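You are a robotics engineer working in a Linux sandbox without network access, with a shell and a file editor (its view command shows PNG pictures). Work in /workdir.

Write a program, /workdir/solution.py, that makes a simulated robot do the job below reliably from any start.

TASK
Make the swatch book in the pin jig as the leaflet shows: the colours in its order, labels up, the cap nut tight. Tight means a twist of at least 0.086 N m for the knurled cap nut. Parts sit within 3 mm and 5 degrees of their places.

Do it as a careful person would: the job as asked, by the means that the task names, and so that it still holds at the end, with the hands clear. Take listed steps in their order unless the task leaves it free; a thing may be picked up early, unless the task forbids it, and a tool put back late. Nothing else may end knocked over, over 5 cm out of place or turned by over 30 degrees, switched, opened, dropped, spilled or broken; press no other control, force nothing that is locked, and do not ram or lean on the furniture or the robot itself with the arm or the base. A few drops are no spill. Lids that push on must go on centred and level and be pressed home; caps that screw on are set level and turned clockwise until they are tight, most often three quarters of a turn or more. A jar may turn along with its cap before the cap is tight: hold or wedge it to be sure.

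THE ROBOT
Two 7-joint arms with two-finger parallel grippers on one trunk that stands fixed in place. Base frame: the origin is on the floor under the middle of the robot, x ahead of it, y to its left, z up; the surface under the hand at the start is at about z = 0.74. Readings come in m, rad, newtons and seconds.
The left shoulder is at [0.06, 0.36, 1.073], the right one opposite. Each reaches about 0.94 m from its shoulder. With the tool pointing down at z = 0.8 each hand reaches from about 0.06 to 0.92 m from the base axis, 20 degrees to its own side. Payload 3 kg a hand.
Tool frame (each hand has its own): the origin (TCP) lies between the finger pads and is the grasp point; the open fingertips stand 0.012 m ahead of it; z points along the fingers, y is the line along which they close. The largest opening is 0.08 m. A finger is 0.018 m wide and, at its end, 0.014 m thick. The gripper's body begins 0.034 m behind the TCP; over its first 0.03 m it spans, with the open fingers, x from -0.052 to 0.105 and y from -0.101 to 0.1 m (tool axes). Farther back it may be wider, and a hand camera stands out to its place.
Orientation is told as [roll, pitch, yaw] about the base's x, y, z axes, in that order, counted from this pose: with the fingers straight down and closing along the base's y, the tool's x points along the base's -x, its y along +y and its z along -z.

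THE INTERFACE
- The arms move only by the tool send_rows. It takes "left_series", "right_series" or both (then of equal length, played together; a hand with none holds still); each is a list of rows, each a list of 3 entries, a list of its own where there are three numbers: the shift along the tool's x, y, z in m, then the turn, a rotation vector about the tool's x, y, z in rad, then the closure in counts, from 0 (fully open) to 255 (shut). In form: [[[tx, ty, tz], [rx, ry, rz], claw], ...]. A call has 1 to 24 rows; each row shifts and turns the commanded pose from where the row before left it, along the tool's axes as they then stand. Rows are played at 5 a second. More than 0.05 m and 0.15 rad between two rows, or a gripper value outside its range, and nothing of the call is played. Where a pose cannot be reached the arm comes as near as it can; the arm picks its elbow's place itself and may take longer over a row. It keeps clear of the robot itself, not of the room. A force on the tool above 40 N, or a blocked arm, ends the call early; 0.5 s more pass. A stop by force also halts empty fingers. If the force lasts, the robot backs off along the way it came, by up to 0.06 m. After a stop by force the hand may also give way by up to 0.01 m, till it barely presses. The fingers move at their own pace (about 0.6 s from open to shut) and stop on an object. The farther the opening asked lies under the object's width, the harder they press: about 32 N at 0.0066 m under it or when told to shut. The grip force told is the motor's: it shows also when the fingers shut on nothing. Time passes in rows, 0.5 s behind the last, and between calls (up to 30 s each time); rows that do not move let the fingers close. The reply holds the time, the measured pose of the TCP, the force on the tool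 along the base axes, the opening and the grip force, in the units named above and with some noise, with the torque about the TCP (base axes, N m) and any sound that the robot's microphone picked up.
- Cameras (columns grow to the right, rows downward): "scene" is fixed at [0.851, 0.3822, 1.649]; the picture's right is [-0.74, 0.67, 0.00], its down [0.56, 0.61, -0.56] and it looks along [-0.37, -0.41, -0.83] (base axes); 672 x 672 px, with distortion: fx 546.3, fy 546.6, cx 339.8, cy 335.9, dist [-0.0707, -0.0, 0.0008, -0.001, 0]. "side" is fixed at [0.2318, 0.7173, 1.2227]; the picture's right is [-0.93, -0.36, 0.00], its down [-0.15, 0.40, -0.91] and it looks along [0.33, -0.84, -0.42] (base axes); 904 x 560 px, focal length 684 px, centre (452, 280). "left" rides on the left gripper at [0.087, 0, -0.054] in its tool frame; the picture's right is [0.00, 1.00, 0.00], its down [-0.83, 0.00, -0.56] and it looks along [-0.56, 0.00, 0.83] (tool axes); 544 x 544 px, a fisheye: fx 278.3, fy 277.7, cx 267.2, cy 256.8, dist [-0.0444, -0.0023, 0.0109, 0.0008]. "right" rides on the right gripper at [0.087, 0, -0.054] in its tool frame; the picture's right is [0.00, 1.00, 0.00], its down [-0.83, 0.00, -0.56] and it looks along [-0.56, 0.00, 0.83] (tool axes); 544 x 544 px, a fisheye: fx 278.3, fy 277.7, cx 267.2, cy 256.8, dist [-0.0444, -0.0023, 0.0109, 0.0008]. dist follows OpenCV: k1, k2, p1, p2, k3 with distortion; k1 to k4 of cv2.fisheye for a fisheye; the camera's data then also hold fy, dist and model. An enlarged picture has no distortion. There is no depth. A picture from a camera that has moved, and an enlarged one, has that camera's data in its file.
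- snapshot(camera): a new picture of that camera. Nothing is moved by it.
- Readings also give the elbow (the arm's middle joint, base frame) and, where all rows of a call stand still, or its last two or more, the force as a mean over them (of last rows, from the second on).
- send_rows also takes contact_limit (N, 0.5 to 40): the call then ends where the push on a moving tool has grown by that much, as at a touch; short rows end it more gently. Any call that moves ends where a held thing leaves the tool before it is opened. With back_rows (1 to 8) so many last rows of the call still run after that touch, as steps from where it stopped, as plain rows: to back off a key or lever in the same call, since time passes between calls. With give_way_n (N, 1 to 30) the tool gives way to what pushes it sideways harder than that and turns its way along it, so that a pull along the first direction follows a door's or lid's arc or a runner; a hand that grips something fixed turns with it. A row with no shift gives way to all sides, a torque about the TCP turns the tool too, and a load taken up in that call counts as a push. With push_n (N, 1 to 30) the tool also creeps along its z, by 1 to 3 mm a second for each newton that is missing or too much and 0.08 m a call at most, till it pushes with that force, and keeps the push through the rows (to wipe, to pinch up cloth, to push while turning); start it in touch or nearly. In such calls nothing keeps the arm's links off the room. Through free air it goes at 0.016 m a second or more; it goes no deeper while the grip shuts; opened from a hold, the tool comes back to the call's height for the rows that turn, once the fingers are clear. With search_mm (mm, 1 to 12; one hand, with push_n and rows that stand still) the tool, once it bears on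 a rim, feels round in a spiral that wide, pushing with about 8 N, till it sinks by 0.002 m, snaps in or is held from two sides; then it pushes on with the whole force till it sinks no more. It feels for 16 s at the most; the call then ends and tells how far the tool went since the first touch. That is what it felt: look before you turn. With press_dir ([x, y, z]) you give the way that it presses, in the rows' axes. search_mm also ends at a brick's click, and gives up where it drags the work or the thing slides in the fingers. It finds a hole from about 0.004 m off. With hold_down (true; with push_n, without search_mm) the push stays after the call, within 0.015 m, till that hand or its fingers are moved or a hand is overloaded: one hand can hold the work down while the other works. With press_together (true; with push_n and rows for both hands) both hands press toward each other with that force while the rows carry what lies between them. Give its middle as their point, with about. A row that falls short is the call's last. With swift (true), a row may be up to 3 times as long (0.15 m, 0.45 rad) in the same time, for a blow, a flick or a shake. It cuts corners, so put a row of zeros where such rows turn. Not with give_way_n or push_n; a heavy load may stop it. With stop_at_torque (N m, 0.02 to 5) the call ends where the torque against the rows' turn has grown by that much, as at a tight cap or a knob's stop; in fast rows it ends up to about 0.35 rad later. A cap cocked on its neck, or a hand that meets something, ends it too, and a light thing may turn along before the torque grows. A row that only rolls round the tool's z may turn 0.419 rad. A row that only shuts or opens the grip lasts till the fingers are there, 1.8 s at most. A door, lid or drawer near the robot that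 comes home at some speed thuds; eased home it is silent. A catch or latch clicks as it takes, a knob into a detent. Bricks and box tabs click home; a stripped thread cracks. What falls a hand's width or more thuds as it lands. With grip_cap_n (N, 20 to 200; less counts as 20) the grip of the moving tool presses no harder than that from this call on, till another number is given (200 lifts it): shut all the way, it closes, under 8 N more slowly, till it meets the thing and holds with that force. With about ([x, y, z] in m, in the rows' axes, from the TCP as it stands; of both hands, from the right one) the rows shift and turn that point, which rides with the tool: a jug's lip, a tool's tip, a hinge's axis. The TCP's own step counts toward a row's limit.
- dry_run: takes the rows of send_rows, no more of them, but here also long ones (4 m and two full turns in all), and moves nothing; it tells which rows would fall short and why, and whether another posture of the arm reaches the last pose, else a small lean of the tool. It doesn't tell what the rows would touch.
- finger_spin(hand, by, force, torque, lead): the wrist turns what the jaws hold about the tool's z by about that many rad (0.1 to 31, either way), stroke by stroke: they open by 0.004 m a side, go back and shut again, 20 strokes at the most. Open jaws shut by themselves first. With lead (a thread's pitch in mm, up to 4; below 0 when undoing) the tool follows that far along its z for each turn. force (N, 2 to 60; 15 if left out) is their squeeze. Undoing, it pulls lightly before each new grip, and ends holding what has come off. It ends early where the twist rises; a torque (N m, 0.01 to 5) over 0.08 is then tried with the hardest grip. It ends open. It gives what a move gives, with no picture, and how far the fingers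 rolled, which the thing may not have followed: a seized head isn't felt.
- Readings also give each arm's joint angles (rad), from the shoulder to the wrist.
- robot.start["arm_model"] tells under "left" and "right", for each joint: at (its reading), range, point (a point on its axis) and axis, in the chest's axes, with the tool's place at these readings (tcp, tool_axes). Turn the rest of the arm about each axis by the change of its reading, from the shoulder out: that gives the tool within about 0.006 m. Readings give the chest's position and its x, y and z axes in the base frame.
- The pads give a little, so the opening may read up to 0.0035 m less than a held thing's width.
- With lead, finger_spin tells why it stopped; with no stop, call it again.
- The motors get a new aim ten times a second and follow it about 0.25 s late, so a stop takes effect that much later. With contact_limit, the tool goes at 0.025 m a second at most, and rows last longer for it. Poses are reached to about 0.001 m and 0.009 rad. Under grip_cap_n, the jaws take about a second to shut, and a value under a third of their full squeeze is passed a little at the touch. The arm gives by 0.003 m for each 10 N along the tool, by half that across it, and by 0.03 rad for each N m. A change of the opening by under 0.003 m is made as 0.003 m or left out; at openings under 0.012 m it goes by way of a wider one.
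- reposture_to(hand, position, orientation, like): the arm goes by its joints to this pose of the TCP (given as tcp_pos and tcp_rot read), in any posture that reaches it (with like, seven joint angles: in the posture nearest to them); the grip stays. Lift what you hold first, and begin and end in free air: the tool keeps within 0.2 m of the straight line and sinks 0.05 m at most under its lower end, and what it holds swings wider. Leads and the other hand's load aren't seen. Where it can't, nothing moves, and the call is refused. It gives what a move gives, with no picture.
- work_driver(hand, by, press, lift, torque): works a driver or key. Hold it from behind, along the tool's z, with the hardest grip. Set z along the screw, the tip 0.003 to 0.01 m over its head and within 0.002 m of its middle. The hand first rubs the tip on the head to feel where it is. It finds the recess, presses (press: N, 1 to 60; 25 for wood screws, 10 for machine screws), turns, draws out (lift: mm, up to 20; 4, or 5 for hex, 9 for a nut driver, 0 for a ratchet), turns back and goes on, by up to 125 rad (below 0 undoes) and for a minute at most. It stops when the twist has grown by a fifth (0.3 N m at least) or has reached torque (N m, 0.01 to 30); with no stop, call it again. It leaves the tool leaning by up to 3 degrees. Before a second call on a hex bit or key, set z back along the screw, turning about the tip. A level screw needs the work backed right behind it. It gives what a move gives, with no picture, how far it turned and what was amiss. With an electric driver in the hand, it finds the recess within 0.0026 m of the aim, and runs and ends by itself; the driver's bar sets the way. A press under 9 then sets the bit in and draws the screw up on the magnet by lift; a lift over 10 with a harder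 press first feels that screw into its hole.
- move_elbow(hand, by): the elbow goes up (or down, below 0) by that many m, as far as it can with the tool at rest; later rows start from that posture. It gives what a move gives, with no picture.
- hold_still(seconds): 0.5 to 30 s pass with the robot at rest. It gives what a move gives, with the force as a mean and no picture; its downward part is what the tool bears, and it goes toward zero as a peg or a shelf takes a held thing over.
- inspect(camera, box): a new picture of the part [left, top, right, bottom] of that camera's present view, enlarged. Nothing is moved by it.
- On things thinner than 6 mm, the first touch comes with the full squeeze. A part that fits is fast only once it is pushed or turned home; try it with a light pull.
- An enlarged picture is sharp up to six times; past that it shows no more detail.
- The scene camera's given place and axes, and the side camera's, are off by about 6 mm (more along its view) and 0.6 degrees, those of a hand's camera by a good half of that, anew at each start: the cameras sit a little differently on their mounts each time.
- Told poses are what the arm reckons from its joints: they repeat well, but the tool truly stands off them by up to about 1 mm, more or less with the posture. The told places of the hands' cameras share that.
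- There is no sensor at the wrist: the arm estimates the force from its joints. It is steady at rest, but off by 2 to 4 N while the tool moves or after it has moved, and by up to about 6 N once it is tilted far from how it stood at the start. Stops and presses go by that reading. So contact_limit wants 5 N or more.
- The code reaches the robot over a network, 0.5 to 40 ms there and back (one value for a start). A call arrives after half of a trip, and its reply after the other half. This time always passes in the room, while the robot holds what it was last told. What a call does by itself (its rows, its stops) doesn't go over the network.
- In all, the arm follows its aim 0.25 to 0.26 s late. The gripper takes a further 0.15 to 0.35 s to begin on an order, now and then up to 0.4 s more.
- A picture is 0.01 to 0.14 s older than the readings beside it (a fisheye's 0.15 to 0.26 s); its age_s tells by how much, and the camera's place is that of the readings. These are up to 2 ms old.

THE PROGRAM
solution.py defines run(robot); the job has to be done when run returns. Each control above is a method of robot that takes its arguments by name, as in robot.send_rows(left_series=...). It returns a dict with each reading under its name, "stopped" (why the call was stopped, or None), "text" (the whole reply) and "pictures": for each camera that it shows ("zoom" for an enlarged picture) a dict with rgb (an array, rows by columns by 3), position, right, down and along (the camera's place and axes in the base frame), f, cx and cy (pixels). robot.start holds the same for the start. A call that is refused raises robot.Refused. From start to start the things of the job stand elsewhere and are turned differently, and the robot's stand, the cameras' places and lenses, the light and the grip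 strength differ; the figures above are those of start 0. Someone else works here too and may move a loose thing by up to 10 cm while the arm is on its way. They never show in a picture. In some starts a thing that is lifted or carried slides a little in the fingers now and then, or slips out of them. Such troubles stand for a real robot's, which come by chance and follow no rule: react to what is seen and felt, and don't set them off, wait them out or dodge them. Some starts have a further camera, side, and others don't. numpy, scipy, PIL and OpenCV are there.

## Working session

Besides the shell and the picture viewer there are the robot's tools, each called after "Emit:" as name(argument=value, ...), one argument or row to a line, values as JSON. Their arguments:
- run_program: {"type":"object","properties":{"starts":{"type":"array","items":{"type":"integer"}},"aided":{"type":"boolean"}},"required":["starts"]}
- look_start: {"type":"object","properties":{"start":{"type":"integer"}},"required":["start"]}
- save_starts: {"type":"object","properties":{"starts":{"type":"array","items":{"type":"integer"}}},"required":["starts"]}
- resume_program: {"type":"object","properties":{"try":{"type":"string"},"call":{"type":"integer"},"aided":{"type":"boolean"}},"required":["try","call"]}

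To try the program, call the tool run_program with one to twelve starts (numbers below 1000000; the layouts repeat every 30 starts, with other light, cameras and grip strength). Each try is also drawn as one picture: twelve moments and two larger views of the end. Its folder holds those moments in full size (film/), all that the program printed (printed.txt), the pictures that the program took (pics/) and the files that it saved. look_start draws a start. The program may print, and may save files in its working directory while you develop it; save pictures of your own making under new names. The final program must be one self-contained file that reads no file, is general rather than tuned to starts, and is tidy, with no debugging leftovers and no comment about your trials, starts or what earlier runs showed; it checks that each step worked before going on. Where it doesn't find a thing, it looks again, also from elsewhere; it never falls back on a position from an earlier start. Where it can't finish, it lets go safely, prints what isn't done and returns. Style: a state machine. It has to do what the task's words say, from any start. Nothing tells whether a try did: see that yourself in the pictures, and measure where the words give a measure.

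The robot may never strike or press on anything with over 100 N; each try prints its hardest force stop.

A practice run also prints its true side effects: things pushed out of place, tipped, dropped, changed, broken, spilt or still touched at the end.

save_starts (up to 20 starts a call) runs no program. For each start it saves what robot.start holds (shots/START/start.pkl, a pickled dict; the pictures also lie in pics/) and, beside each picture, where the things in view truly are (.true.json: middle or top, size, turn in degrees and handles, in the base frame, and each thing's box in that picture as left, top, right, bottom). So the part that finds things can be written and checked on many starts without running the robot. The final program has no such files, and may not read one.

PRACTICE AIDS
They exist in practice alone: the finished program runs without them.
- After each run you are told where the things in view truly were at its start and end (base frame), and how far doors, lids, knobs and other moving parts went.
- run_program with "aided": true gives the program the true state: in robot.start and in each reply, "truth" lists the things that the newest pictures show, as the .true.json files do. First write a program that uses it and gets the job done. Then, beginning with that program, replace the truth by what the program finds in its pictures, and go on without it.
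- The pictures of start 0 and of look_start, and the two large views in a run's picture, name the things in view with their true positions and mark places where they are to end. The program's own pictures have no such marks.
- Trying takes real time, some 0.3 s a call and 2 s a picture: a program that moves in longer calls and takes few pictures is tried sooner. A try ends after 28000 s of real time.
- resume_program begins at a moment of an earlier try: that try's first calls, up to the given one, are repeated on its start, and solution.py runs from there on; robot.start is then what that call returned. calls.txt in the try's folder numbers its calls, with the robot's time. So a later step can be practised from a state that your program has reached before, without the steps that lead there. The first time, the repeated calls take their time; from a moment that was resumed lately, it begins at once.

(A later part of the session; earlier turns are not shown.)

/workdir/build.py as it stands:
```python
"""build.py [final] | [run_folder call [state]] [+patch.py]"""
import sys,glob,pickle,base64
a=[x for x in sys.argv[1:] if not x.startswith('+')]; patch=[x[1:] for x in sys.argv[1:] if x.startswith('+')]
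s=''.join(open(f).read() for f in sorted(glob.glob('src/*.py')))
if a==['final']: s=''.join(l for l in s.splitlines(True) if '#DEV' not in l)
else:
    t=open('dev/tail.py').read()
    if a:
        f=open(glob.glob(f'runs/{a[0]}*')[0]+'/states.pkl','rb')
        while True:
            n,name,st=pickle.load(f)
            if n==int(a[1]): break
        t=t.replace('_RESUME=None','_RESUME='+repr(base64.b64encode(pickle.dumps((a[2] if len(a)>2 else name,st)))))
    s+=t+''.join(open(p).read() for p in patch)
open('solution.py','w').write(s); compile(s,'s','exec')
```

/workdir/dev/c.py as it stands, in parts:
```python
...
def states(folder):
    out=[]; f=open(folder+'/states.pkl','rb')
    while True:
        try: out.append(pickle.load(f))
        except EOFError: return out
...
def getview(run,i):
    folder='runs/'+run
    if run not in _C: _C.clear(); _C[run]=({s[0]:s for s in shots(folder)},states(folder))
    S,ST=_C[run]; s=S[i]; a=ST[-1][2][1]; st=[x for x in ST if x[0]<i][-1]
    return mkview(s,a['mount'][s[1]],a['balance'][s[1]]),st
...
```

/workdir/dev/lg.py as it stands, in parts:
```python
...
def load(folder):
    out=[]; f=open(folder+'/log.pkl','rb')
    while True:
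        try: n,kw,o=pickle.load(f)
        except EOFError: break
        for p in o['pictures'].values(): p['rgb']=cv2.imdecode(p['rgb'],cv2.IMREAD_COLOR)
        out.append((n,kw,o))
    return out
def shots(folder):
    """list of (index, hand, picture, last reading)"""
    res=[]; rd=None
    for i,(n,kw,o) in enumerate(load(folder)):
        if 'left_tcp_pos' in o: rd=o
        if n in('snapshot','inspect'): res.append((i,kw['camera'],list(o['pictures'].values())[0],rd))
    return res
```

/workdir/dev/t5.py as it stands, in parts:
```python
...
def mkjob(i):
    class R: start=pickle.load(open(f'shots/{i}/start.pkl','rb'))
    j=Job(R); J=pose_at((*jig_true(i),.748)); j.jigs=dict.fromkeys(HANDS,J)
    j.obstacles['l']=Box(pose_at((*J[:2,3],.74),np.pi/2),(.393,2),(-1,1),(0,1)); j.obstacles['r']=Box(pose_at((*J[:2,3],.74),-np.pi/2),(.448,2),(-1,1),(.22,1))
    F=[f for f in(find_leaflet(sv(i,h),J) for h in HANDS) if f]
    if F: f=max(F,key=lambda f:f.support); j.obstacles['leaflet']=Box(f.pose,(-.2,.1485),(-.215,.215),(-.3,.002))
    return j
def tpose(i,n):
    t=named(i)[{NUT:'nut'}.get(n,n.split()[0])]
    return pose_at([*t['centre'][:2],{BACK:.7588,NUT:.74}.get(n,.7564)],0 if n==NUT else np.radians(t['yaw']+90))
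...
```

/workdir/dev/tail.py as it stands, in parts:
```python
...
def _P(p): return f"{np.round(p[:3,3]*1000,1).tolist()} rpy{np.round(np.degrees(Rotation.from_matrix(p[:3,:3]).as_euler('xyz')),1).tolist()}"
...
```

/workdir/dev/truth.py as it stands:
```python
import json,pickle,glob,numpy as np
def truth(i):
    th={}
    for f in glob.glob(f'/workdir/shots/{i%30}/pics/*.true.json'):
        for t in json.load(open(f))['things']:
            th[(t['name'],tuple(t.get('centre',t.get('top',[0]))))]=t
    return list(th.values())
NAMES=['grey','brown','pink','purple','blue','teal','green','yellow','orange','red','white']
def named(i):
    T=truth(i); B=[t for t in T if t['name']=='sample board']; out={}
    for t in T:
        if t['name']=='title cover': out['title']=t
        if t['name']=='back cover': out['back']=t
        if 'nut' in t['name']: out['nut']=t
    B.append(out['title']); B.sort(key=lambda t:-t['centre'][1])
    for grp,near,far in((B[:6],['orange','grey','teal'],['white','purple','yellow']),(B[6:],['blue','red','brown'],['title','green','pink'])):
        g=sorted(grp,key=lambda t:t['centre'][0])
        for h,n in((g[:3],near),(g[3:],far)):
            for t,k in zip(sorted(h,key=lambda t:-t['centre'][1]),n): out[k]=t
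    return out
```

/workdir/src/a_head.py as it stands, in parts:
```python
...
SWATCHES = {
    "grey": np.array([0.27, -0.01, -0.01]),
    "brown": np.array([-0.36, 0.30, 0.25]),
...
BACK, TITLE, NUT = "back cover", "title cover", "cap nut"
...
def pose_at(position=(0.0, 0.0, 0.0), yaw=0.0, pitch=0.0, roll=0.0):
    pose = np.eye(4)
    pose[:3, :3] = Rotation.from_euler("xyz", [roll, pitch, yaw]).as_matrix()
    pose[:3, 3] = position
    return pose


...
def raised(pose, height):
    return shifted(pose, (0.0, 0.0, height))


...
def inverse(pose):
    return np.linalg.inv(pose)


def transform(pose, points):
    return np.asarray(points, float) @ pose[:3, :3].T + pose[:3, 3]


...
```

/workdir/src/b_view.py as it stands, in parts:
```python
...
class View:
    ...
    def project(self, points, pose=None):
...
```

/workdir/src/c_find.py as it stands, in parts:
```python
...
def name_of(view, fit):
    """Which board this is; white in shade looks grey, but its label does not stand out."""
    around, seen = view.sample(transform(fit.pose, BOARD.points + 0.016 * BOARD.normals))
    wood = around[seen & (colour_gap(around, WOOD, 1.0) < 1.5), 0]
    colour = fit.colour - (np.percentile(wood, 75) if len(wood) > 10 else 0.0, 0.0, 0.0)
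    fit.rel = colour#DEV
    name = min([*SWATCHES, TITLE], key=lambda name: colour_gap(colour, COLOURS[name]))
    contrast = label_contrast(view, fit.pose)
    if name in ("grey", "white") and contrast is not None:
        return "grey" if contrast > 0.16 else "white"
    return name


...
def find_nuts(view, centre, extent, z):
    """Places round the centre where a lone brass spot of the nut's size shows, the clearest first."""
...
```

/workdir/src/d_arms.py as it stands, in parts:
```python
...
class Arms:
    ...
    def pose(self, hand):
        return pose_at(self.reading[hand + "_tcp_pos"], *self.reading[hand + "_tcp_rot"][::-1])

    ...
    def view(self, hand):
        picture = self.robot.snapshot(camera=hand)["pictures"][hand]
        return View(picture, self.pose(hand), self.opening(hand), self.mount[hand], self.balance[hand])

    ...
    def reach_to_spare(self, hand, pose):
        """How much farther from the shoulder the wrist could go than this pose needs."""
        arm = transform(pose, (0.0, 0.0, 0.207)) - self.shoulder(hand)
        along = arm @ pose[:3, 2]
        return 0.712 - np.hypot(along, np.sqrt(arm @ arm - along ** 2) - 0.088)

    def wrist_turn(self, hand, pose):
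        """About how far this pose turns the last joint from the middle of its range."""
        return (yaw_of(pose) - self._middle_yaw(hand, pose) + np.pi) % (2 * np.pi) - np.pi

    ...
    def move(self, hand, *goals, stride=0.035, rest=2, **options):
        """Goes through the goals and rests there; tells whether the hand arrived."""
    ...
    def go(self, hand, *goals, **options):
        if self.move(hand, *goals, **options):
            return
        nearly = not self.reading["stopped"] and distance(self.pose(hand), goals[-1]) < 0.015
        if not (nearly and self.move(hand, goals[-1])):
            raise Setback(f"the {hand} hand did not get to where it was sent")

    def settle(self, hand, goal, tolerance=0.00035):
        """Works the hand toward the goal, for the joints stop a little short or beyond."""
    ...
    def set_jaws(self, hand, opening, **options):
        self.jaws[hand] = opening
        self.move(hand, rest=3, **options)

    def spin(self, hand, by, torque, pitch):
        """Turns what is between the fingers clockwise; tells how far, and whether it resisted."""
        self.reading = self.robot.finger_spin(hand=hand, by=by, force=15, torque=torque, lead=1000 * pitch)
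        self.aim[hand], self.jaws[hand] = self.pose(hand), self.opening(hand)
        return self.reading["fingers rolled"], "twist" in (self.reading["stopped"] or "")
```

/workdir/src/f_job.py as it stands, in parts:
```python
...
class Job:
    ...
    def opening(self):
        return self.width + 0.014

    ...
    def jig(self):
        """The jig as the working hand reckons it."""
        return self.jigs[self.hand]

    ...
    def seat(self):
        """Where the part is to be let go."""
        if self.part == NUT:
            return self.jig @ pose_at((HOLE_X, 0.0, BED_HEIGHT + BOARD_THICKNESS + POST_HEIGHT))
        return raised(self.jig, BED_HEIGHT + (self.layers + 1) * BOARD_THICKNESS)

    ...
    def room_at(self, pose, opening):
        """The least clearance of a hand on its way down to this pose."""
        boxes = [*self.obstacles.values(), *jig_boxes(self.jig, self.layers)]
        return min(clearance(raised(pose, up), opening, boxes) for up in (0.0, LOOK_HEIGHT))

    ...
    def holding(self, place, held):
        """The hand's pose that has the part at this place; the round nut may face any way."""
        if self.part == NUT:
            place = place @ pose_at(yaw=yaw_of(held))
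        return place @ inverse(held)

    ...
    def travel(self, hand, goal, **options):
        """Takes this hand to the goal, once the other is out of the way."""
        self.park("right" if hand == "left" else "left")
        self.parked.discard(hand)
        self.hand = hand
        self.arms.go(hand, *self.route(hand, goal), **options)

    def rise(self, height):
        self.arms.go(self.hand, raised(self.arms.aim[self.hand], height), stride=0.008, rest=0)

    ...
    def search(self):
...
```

View /workdir/v/a.png

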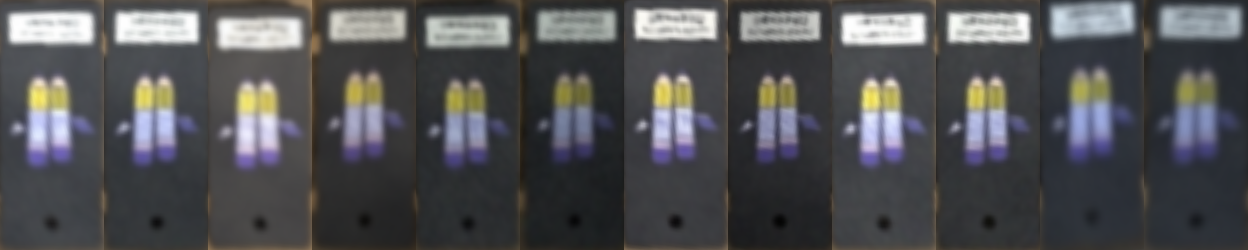

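```bash
cd /workdir && sed -i 's/contrast > 0.16/contrast > 0.27/' src/c_find.py && sed -i 's/"grey": np.array(\[0.27/"grey": np.array([0.22/' src/a_head.py && cat > dev/ev.py <<'E'
"""events in runs: moved things, slides, setbacks"""
import sys,re,glob,numpy as np
sys.path[:0]=['dev']
from truth import named
for d in sorted(glob.glob('runs/'+sys.argv[1]+'*'),key=lambda d:int(d.split('start')[1])):
    s=int(d.split('start')[1]); N=named(s%30); out=[]; seen=set(); part=None; last=0
    for l in open(d+'/trace.txt'):
        if l[0].isdigit(): last=int(l.split()[0])
        m=re.match(r"  # == (\w+) \['(\w+)",l)
        if m: st,part=m.groups()
        m=re.match(r"  # find_boards (\w+)[a-z ]* (\[.*?\]) rpy(\[.*?\]) s=(\S+)",l)
        if m:
            p=np.array(eval(m[2])); r=eval(m[3])
            if m[1] not in seen:
                seen.add(m[1]); e=p[:2]-1000*np.array(N[m[1]]['centre'][:2])
                if np.hypot(*e)>6: out.append(f"{last}:MOVED {m[1]} {e.round()}")
            if max(abs(r[0]),abs(r[1]))>2.5 or float(m[4])<.7: out.append(f"{last}:odd {m[1]} z{p[2]} {r} s{m[4]}")
        m=re.match(r"  # fit_held_board (\[.*?\]) rpy(\[.*?\]) s=(\S+)",l)
        if m and part!='back' and st=='align':
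            p=eval(m[1]); r=eval(m[2])
            if min(abs(p[0]-x) for x in(-19,0,19))>2 or abs(p[2]+5.5)>2.5 or max(map(abs,r))>2 or float(m[3])<.7: out.append(f"{last}:held {part} {p} {r} s{m[3]}")
        if 'SETBACK' in l: out.append(f"{last}:SB {part}/{st}:"+l[11:50].strip())
        if 'left the tool' in l: out.append(f"{last}:SLIP "+re.search(r'p=(\[.*?\])',l)[1])
        if 'sound' in l or 'heard' in l: out.append(f"{last}:"+l[l.index('!!'):][:80].strip())
    print(s,' | '.join(out).replace(', ',','))
E
python dev/ev.py 014; python dev/ev.py 013
```

```text
1 67:held grey [-19.5,-0.7,-2.9] [1.5,3.6,0.1] s0.90 | 86:held brown [-19.5,0.7,-5.1] [-2.3,0.4,-0.1] s0.97 | 125:held purple [-19.6,-0.3,-3.9] [0.4,4.2,-0.2] s0.99 | 204:held yellow [-18.8,-0.2,-3.6] [0.1,3.9,-0.3] s0.99 | 227:held orange [-19.9,-0.3,-3.6] [0.5,4.0,-0.2] s0.98 | 266:held white [-19.9,-0.3,-3.5] [0.3,3.6,0.0] s0.94 | 322:SB cap/tighten:it does not get tight | 339:SB cap/search:it was not found | 357:SB cap/search:it was not found | 375:SB cap/search:it was not found
2 157:held teal [-18.6,0.3,-2.6] [0.2,4.2,-0.1] s1.00 | 282:SB white/approach:it does not stay where it was seen | 310:SB white/approach:it does not stay where it was seen | 338:SB white/approach:it does not stay where it was seen | 366:SB white/approach:it does not stay where it was seen
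3 328:SB cap/tighten:it does not get tight | 348:SB cap/search:it was not found | 365:SB cap/search:it was not found | 383:SB cap/search:it was not found
4 29:odd back z758.1 [-2.3,6.1,-66.4] s0.95 | 284:held title [0.7,0.4,-7.6] [-0.1,4.1,0.1] s0.95 | 323:SB cap/tighten:it does not get tight | 340:SB cap/search:it was not found | 358:SB cap/search:it was not found | 376:SB cap/search:it was not found
5 131:held blue [-0.6,0.4,-4.5] [0.2,4.2,-0.1] s0.98 | 148:held teal [16.8,-0.1,-9.7] [-0.0,12.4,-0.0] s1.00 | 228:SLIP [504.7,128.2,842.6] | 228:SB orange/align:the left hand did not get to where it | 257:held red [-19.3,0.4,-7.3] [-0.0,-3.7,0.1] s0.99 | 303:held title [-19.3,0.4,-6.6] [0.0,-4.0,-0.1] s0.98 | 334:SB cap/tighten:it does not get tight | 352:SB cap/search:it was not found | 370:SB cap/search:it was not found | 388:SB cap/search:it was not found
6 270:held white [-19.3,-0.8,-4.7] [4.6,-0.4,0.0] s0.85 | 319:SB cap/tighten:it does not get tight | 336:SB cap/search:it was not found | 354:SB cap/search:it was not found | 372:SB cap/search:it was not found
1 37:SB back/align:it does not show between the fingers | 37:SB back/align:it does not show between the fingers
2 27:SB back/approach:the right hand did not get to where it | 33:SB back/approach:the right hand did not get to where it | 39:SB back/approach:the right hand did not get to where it | 45:SB back/approach:the right hand did not get to where it | 51:SB back/approach:the right hand did not get to where it | 57:SB back/approach:the right hand did not get to where it | 63:SB back/approach:the right hand did not get to where it
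3 61:SB grey/check:it does not lie flat in the jig | 166:SB grey/approach:it does not stay where it was seen | 270:SB grey/approach:it does not stay where it was seen | 371:SB grey/approach:it does not stay where it was seen | 412:odd grey z753.6 [-5.4,1.4,-1.1] s0.89 | 412:SB grey/slide:there is no room to grip it | 502:SB grey/approach:it does not stay where it was seen | 564:SB grey/search:it was not found
4 29:odd back z758.2 [-3.0,5.6,-66.6] s0.96 | 32:SB back/pick:the fingers missed it | 37:odd back z757.7 [-3.5,5.6,-66.6] s0.95 | 40:SB back/pick:the fingers missed it | 45:odd back z757.8 [-3.5,5.6,-66.5] s0.97 | 48:SB back/pick:the fingers missed it | 53:odd back z757.7 [-3.0,5.4,-66.6] s0.95 | 56:SB back/pick:the fingers missed it | 61:odd back z757.7 [-3.5,5.6,-66.5] s0.96 | 64:SB back/pick:the fingers missed it | 69:odd back z757.6 [-3.7,5.6,-66.6] s0.94 | 72:SB back/pick:the fingers missed it | 77:odd back z757.6 [-3.4,5.6,-66.6] s0.96 | 80:SB back/pick:the fingers missed it
5 143:SB blue/slide:there is no room to grip it | 148:SB blue/slide:there is no room to grip it | 153:SB blue/slide:there is no room to grip it | 158:SB blue/slide:there is no room to grip it | 163:SB blue/slide:there is no room to grip it | 168:SB blue/slide:there is no room to grip it | 173:SB blue/slide:there is no room to grip it
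6 92:SB brown/search:it was not found | 114:SB brown/search:it was not found | 135:SB brown/search:it was not found | 156:SB brown/search:it was not found | 177:SB brown/search:it was not found | 203:SB brown/search:it was not found | 225:SB brown/search:it was not found
```

```bash
cd /workdir && cat > dev/t8.py <<'E'
from t5 import *
ims=[]
for i in (13,14,17,22):
    j=mkjob(i); j.todo=[NUT]; j.layers=13; p=tpose(i,NUT); R=[]
    for turn in np.arange(-180,180,15):
      for lean in (-.4,-.3,-.2,-.1,0,.1,.2,.3,.4,.5,.6):
        way=pose_at((0,0,.005+.008*abs(lean)),np.radians(turn),lean)@pose_at((0,0,.0085)); take=p@way; h='right'
        R.append((round(j.room_at(take,j.opening)*1000,1),int(turn),lean,round(j.arms.reach_to_spare(h,take)*1000),round(j.arms.wrist_turn(h,take),2),round(j.arms.reach_to_spare(h,j.holding(j.seat,inverse(way)))*1000)))
    R=[tuple(map(float,r)) for r in sorted(R,reverse=True)]
    print(i,p[:3,3],j.jig[:3,3],j.obstacles['leaflet'].pose[:3,3],R[:4],[r for r in R if r[3]>0 and abs(r[4])<2.8][:5])
    im=cv2.imread(f'shots/{i}/pics/000_scene.png') if os.path.exists(f'shots/{i}/pics/000_scene.png') else pickle.load(open(f'shots/{i}/start.pkl','rb'))['pictures']['scene']['rgb'][...,::-1]
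    ims.append(cv2.resize(im[130:480,0:350],None,fx=1.3,fy=1.3))
print(j.arms.model['right']['range'])
cv2.imwrite('v/a.png',np.vstack([np.hstack(ims[:2]),np.hstack(ims[2:])]))
E
python dev/t8.py
```

```text
13 [ 0.908 -0.323  0.74 ] [ 0.678 -0.07   0.748] [ 0.921 -0.004  0.875] [(31.1, 75.0, 0.0, -57.0, 0.48, 71.0), (26.6, 90.0, 0.0, -57.0, 0.74, 71.0), (20.7, 90.0, -0.1, -57.0, 0.74, 89.0), (20.7, 75.0, -0.1, -51.0, 0.48, 89.0)] [(5.0, -165.0, 0.5, 19.0, 2.58, -33.0), (3.5, -165.0, 0.4, 8.0, 2.58, -12.0), (0.5, -180.0, 0.5, 21.0, 2.31, -33.0), (-0.5, -180.0, 0.4, 9.0, 2.31, -12.0), (-0.9, -165.0, 0.6, 27.0, 2.58, -54.0)]
14 [ 0.572 -0.182  0.74 ] [ 0.578 -0.12   0.748] [ 0.817 -0.081  0.877] [(4.9, -90.0, 0.5, 261.0, -2.68, 78.0), (4.8, -90.0, 0.4, 260.0, -2.69, 99.0), (3.2, -90.0, 0.3, 258.0, -2.69, 121.0), (1.4, -90.0, 0.2, 254.0, -2.69, 142.0)] [(4.9, -90.0, 0.5, 261.0, -2.68, 78.0), (4.8, -90.0, 0.4, 260.0, -2.69, 99.0), (3.2, -90.0, 0.3, 258.0, -2.69, 121.0), (1.4, -90.0, 0.2, 254.0, -2.69, 142.0), (-0.9, 90.0, -0.3, 258.0, 0.46, 232.0)]
17 [ 0.414 -0.486  0.74 ] [ 0.528 -0.07   0.748] [ 0.736 -0.006  0.869] [(6.4, 90.0, 0.3, 414.0, 1.12, 147.0), (-0.9, -90.0, -0.3, 414.0, -2.02, 252.0), (-1.0, 90.0, 0.4, 415.0, 1.12, 126.0), (-1.8, 105.0, 0.4, 429.0, 1.38, 126.0)] [(6.4, 90.0, 0.3, 414.0, 1.12, 147.0), (-0.9, -90.0, -0.3, 414.0, -2.02, 252.0), (-1.0, 90.0, 0.4, 415.0, 1.12, 126.0), (-1.8, 105.0, 0.4, 429.0, 1.38, 126.0), (-1.8, 75.0, 0.4, 398.0, 0.86, 126.0)]
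22 [ 0.818 -0.506  0.74 ] [ 0.678 -0.12   0.748] [ 0.922 -0.235  0.877] [(3.6, -90.0, -0.1, 22.0, -2.17, 108.0), (-0.9, 165.0, 0.6, 102.0, 2.28, -39.0), (-1.0, 75.0, 0.2, 15.0, 0.71, 48.0), (-1.7, 150.0, 0.6, 99.0, 2.02, -39.0)] [(3.6, -90.0, -0.1, 22.0, -2.17, 108.0), (-0.9, 165.0, 0.6, 102.0, 2.28, -39.0), (-1.0, 75.0, 0.2, 15.0, 0.71, 48.0), (-1.7, 150.0, 0.6, 99.0, 2.02, -39.0), (-2.1, 165.0, 0.5, 94.0, 2.28, -17.0)]
[[-2.86234, 2.86234], [-1.72788, 1.72788], [-2.86234, 2.86234], [0.10472, 3.03687], [-2.86234, 2.86234], [-0.57596, 3.12414], [-3.64774, 2.07694]]
```

View /workdir/v/a.png

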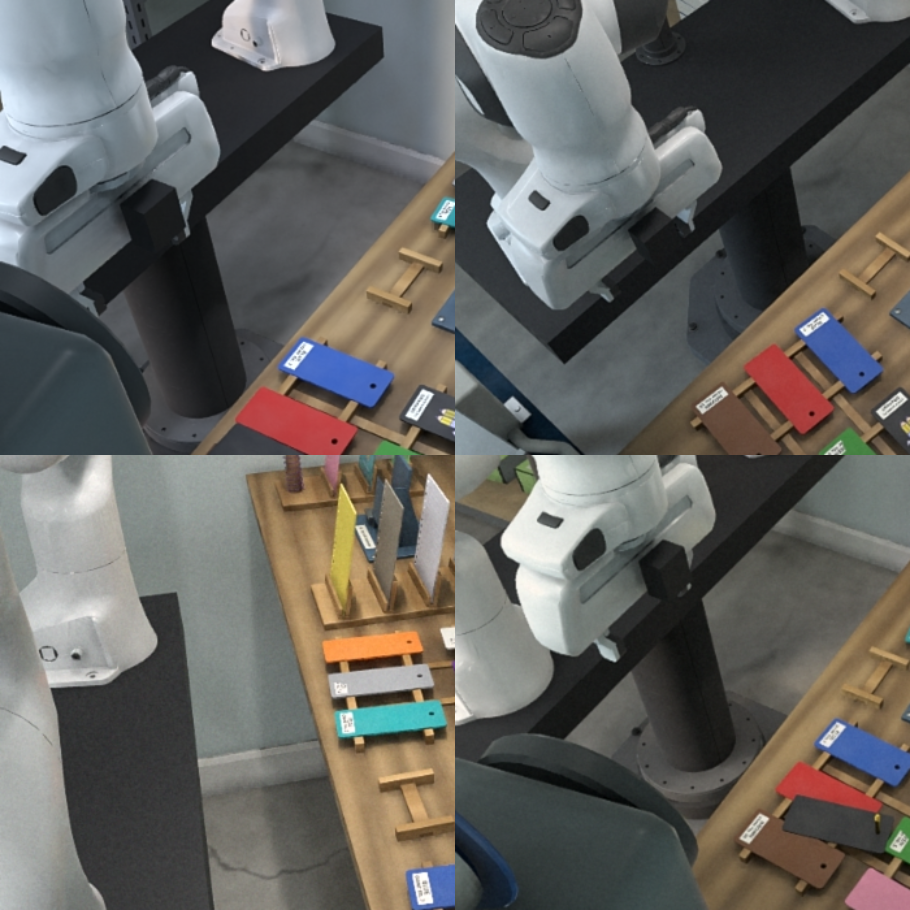

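```bash
cd /workdir && cat > dev/t9.py <<'E'
from c import *
T=[]
for s in (1,3,4,5,6):
    run='014_start%d'%s; ST=states('runs/'+run); i0=[x[0] for x in ST if x[1]=='place_nut'][0]
    idx=[sh[0] for sh in shots('runs/'+run)]
    i=[k for k in idx if k>i0][0]; v,st=getview(run,i); c=np.int32(v.project(transform(v.hand_pose,(0,0,-.008))))
    a=cv2.resize(v.picture['rgb'][c[1]-50:c[1]+50,c[0]-50:c[0]+50,::-1],None,fx=2.2,fy=2.2)
    i=[k for k in idx if k<i0][-1]; v,_=getview(run,i); c=np.int32(v.project(st[2][3][NUT]['pose'][:3,3]))
    T.append(np.vstack([a,cv2.resize(v.picture['rgb'][c[1]-50:c[1]+50,c[0]-50:c[0]+50,::-1],None,fx=2.2,fy=2.2)]))
cv2.imwrite('v/a.png',np.hstack(T))
E
python dev/t9.py
```

```text
(no output)
```

View /workdir/v/a.png

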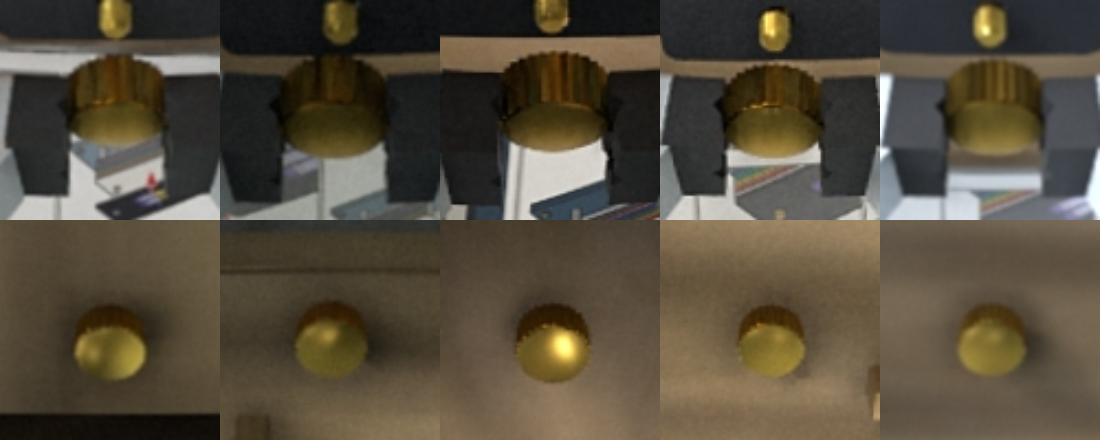

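```bash
cd /workdir && cat > dev/p_t.py <<'E'

def _patch(job,R):
    def t():
        a=job.arms; h=job.hand
        def nut():
            o=R.snapshot(camera=h)
            return [{k:v for k,v in t.items() if k not in('name','box','size')} for t in o['truth'] if 'nut' in t['name']]
        job.held[1,3]=0
        for tilt,dx in ((4,0),(8,0),(0,.0015),(13,0),(0,.003)):
            on=job.holding(job.seat,job.held)
            on=job.seat@pose_at((dx,0,0),pitch=np.radians(tilt))@inverse(job.seat)@on
            job.travel(h,raised(on,.012)); a.go(h,raised(on,.003),stride=.004); a.settle(h,raised(on,.003))
            a.move(h,raised(a.aim[h],-.0075),stride=.001,contact_limit=7)
            print('case',tilt,dx,'down',round((a.pose(h)-on)[2,3]*1000,1),nut())
            r=a.spin(h,12.5,0.07,0.001); print(' spin',r,a.reading['stopped'],nut())
            a.reading=R.finger_spin(hand=h,by=-22,force=15,lead=-1); a.aim[h]=a.pose(h); a.jaws[h]=.012
            print(' undo',a.reading['fingers rolled'],a.reading['stopped'],a.opening(h))
            a.set_jaws(h,.012); job.rise(.012); a.go(h,pose_at(a.aim[h][:3,3])); n=nut(); print(' up',n)
            job.held=inverse(a.pose(h))@pose_at(np.array(n[0]['centre'])-(0,0,.0055))
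            print(' held',_P(job.held))
    job.place_nut=t
E
grep -B1 "== place_nut" runs/014_start4/trace.txt | cut -c1-30; n=$(grep -B1 "== place_nut" runs/014_start4/trace.txt | head -1 | cut -d' ' -f1); python build.py 014_start4 $n +dev/p_t.py
```

```text
304 send r  t=452.6 p=[789.5,-
  # == place_nut ['cap nut']
```

Emit:
resume_program(
  try="014_start4",
  call=304,
  aided=true,
)

```text
start 4: the program ran to its end; ended at 682 s after 60 calls; force stops 0; side effects: none; picture: runs/016_start4/film.png
truly, at the start (base frame, m): back cover middle [0.526, 0.002, 0.775], turned -156.0 degrees; sample board middle [0.538, 0.144, 0.755], turned -91.0 degrees; sample board middle [0.511, -0.359, 0.755], turned -83.0 degrees; sample board middle [0.666, -0.343, 0.755], turned -85.0 degrees; sample board middle [0.694, 0.141, 0.755], turned -90.0 degrees; sample board middle [0.495, -0.196, 0.755], turned -84.0 degrees; sample board middle [0.536, 0.062, 0.755], turned -92.0 degrees; sample board middle [0.658, -0.262, 0.755], turned -83.0 degrees; sample board middle [0.692, 0.059, 0.755], turned -92.0 degrees; sample board middle [0.54, 0.226, 0.755], turned -91.0 degrees; sample board middle [0.503, -0.277, 0.755], turned -84.0 degrees; sample board middle [0.696, 0.223, 0.755], turned -92.0 degrees; title cover middle [0.65, -0.18, 0.755], turned -84.0 degrees; knurled cap nut middle [0.79, -0.252, 0.746], turned -39.0 degrees; drying rack middle [0.581, -0.27, 0.747], turned -84.0 degrees; drying rack middle [0.616, 0.143, 0.747], turned -91.0 degrees
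truly, at the end (base frame, m): back cover middle [0.627, -0.07, 0.777], turned -90.0 degrees; sample board middle [0.628, -0.07, 0.762], turned -90.0 degrees; sample board middle [0.627, -0.07, 0.764], turned -89.0 degrees; sample board middle [0.627, -0.07, 0.766], turned -90.0 degrees; sample board middle [0.627, -0.069, 0.769], turned -89.0 degrees; sample board middle [0.627, -0.07, 0.771], turned -90.0 degrees; sample board middle [0.627, -0.07, 0.774], turned -90.0 degrees; sample board middle [0.627, -0.07, 0.776], turned -90.0 degrees; sample board middle [0.627, -0.069, 0.778], turned -89.0 degrees; sample board middle [0.627, -0.069, 0.781], turned -89.0 degrees; sample board middle [0.627, -0.069, 0.783], turned -89.0 degrees; sample board middle [0.627, -0.069, 0.786], turned -90.0 degrees; title cover middle [0.627, -0.069, 0.788], turned -90.0 degrees; knurled cap nut middle [0.676, -0.07, 0.8], turned 66.0 degrees; leaflet middle [0.901, 0.01, 0.873], turned -99.0 degrees; punched section middle [0.495, 0.38, 0.829], turned -90.0 degrees
truly, parts that move: stitcher driver slides from 0 (shut) to 28 (open) mm: -0 at the start, -0 to -0 on the way, -0 at the end
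case 4 0 down -1.6 [{'centre': [0.677, -0.07, 0.801], 'yaw': -114.0, 'tilt': 0, 'foot_top_z': [0.796, 0.807]}]
 spin (12.497, False) None [{'centre': [0.677, -0.071, 0.799], 'yaw': -102.0, 'tilt': 0, 'foot_top_z': [0.794, 0.805]}]
 undo -13.614 it has come off its thread and is still held 0.0168
 up [{'centre': [0.674, -0.07, 0.819], 'yaw': 75.0, 'tilt': 4, 'foot_top_z': [0.813, 0.826]}]
 held [-0.7, -0.1, -19.3] rpy[-0.1, -0.0, -0.3]
case 8 0 down -2.2 [{'centre': [0.677, -0.07, 0.801], 'yaw': 74.0, 'tilt': 0, 'foot_top_z': [0.796, 0.807]}]
 spin (6.562, False) the grip shut on nothing [{'centre': [0.676, -0.07, 0.8], 'yaw': 66.0, 'tilt': 0, 'foot_top_z': [0.795, 0.806]}]
 undo 0.0 the jaws are shut, and hold nothing 0.0
 up [{'centre': [0.676, -0.07, 0.8], 'yaw': 66.0, 'tilt': 0, 'foot_top_z': [0.795, 0.806]}]
 held [-2.6, -0.4, -36.1] rpy[0.0, -0.2, 0.0]
case 0 0.0015 down -4.7 [{'centre': [0.676, -0.07, 0.8], 'yaw': 66.0, 'tilt': 0, 'foot_top_z': [0.795, 0.806]}]
 spin (0.0, False) the jaws are shut, and hold nothing [{'centre': [0.676, -0.07, 0.8], 'yaw': 66.0, 'tilt': 0, 'foot_top_z': [0.795, 0.806]}]
 undo 0.0 the jaws are shut, and hold nothing 0.0
 up [{'centre': [0.676, -0.07, 0.8], 'yaw': 66.0, 'tilt': 0, 'foot_top_z': [0.795, 0.806]}]
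 held [-4.0, -0.1, -45.9] rpy[0.0, -0.2, 0.0]
case 13 0 down -4.4 [{'centre': [0.676, -0.07, 0.8], 'yaw': 66.0, 'tilt': 0, 'foot_top_z': [0.795, 0.806]}]
 spin (0.0, False) the jaws are shut, and hold nothing [{'centre': [0.676, -0.07, 0.8], 'yaw': 66.0, 'tilt': 0, 'foot_top_z': [0.795, 0.806]}]
 undo 0.0 the jaws are shut, and hold nothing 0.0
 up [{'centre': [0.676, -0.07, 0.8], 'yaw': 66.0, 'tilt': 0, 'foot_top_z': [0.795, 0.806]}]
 held [-14.2, -0.5, -54.4] rpy[-0.1, -0.3, 0.0]
case 0 0.003 down -4.1 [{'centre': [0.676, -0.07, 0.8], 'yaw': 66.0, 'tilt': 0, 'foot_top_z': [0.795, 0.806]}]
 spin (0.0, False) the jaws are shut, and hold nothing [{'centre': [0.676, -0.07, 0.8], 'yaw': 66.0, 'tilt': 0, 'foot_top_z': [0.795, 0.806]}]
 undo 0.0 the jaws are shut, and hold nothing 0.0
 up [{'centre': [0.676, -0.07, 0.8], 'yaw': 66.0, 'tilt': 0, 'foot_top_z': [0.795, 0.806]}]
 held [-17.4, -0.8, -65.4] rpy[-0.5, -0.1, 0.0]
```

```bash
cd /workdir && cat > dev/p_t.py <<'E'

def _patch(job,R):
    def t():
        a=job.arms; h=job.hand
        def nut():
            o=R.snapshot(camera=h)
            return [(t['centre'],t['tilt']) for t in o['truth'] if 'nut' in t['name']]
        job.held[1,3]=0
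        for tilt,dx in ((8,0),(0,.0015),(12,0),(0,.0025),(17,0),(0,-.0035)):
            on=job.holding(job.seat,job.held)
            on=job.seat@pose_at((dx,0,0),pitch=np.radians(tilt))@inverse(job.seat)@on
            job.travel(h,raised(on,.012)); a.go(h,raised(on,.003),stride=.004); a.settle(h,raised(on,.003))
            n0=nut()
            a.move(h,raised(a.aim[h],-.0075),stride=.001,contact_limit=7)
            print('case',tilt,dx,n0,'down',round((a.pose(h)-on)[2,3]*1000,1),nut())
            a.set_jaws(h,.032); n=nut(); print('  open',n)
            a.go(h,pose_at(np.array(n[0][0])+(0,0,.008),-1.0),stride=.005)
            a.reading=R.finger_spin(hand=h,by=-3,force=15,lead=-1); a.aim[h]=a.pose(h); a.jaws[h]=.012
            print('  undo',a.reading['fingers rolled'],a.reading['stopped'],a.opening(h))
            a.set_jaws(h,.012); job.rise(.012); a.go(h,pose_at((job.jig[0,3]+.015,job.jig[1,3],a.aim[h][2,3])),stride=.01)
            a.move(h,raised(a.aim[h],-.03),stride=.002,contact_limit=6); a.set_jaws(h,.032); n=nut()
            p=find_nuts(a.view(h),n[0][0],.03,n[0][0][2])
            c=np.array(n[0][0]); a.go(h,pose_at((*c[:2],.8035)),stride=.005); a.set_jaws(h,.012); n=nut()
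            job.held=inverse(a.pose(h))@pose_at((*n[0][0][:2],.790)); job.held[1,3]=0; job.rise(.02)
    job.place_nut=t
E
python build.py 014_start4 304 +dev/p_t.py
```

```text
(no output)
```

Emit:
resume_program(
  try="014_start4",
  call=304,
  aided=true,
)

```text
start 4: the program ran to its end; ended at 701 s after 131 calls; force stops 0; side effects: fan cap is still touched; picture: runs/017_start4/film.png
truly, at the start (base frame, m): back cover middle [0.526, 0.002, 0.775], turned -156.0 degrees; sample board middle [0.538, 0.144, 0.755], turned -91.0 degrees; sample board middle [0.511, -0.359, 0.755], turned -83.0 degrees; sample board middle [0.666, -0.343, 0.755], turned -85.0 degrees; sample board middle [0.694, 0.141, 0.755], turned -90.0 degrees; sample board middle [0.495, -0.196, 0.755], turned -84.0 degrees; sample board middle [0.536, 0.062, 0.755], turned -92.0 degrees; sample board middle [0.658, -0.262, 0.755], turned -83.0 degrees; sample board middle [0.692, 0.059, 0.755], turned -92.0 degrees; sample board middle [0.54, 0.226, 0.755], turned -91.0 degrees; sample board middle [0.503, -0.277, 0.755], turned -84.0 degrees; sample board middle [0.696, 0.223, 0.755], turned -92.0 degrees; title cover middle [0.65, -0.18, 0.755], turned -84.0 degrees; knurled cap nut middle [0.79, -0.252, 0.746], turned -39.0 degrees; drying rack middle [0.581, -0.27, 0.747], turned -84.0 degrees; drying rack middle [0.616, 0.143, 0.747], turned -91.0 degrees
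truly, at the end (base frame, m): back cover middle [0.627, -0.07, 0.777], turned -89.0 degrees; sample board middle [0.627, -0.07, 0.762], turned -90.0 degrees; sample board middle [0.627, -0.07, 0.764], turned -90.0 degrees; sample board middle [0.628, -0.07, 0.766], turned -90.0 degrees; sample board middle [0.628, -0.07, 0.769], turned -89.0 degrees; sample board middle [0.628, -0.07, 0.771], turned -89.0 degrees; sample board middle [0.627, -0.07, 0.774], turned -89.0 degrees; sample board middle [0.627, -0.07, 0.776], turned -89.0 degrees; sample board middle [0.627, -0.07, 0.778], turned -89.0 degrees; sample board middle [0.627, -0.07, 0.781], turned -89.0 degrees; sample board middle [0.627, -0.07, 0.783], turned -89.0 degrees; sample board middle [0.627, -0.07, 0.786], turned -90.0 degrees; title cover middle [0.627, -0.07, 0.788], turned -90.0 degrees; knurled cap nut middle [0.643, -0.07, 0.815], turned 103.0 degrees; cover rest middle [0.483, -0.07, 0.747], turned -90.0 degrees; drying rack middle [0.581, -0.27, 0.747], turned -84.0 degrees
case 8 0 [([0.677, -0.071, 0.806], 8)] down -1.1 [([0.677, -0.07, 0.802], 6)]
  open [([0.677, -0.07, 0.801], 0)]
  undo -3.002 None 0.028
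case 0 0.0015 [([0.678, -0.071, 0.812], 6)] down -3.7 [([0.677, -0.07, 0.806], 2)]
  open [([0.676, -0.07, 0.801], 0)]
  undo -3.002 it has come off its thread and is still held 0.0168
case 12 0 [([0.677, -0.07, 0.805], 12)] down -0.6 [([0.677, -0.07, 0.802], 0)]
  open [([0.677, -0.07, 0.801], 0)]
  undo -3.002 None 0.028
case 0 0.0025 [([0.678, -0.071, 0.813], 6)] down -1.7 [([0.678, -0.07, 0.808], 3)]
  open [([0.678, -0.07, 0.808], 3)]
  undo -3.002 it has come off its thread and is still held 0.0168
case 17 0 [([0.679, -0.07, 0.81], 14)] down 3.1 [([0.679, -0.07, 0.81], 14)]
  open [([0.676, -0.071, 0.801], 0)]
  undo -3.002 None 0.028
case 0 -0.0035 [([0.674, -0.07, 0.812], 6)] down -3.6 [([0.674, -0.07, 0.806], 2)]
  open [([0.676, -0.07, 0.801], 0)]
  undo -3.002 it has come off its thread and is still held 0.0168
```

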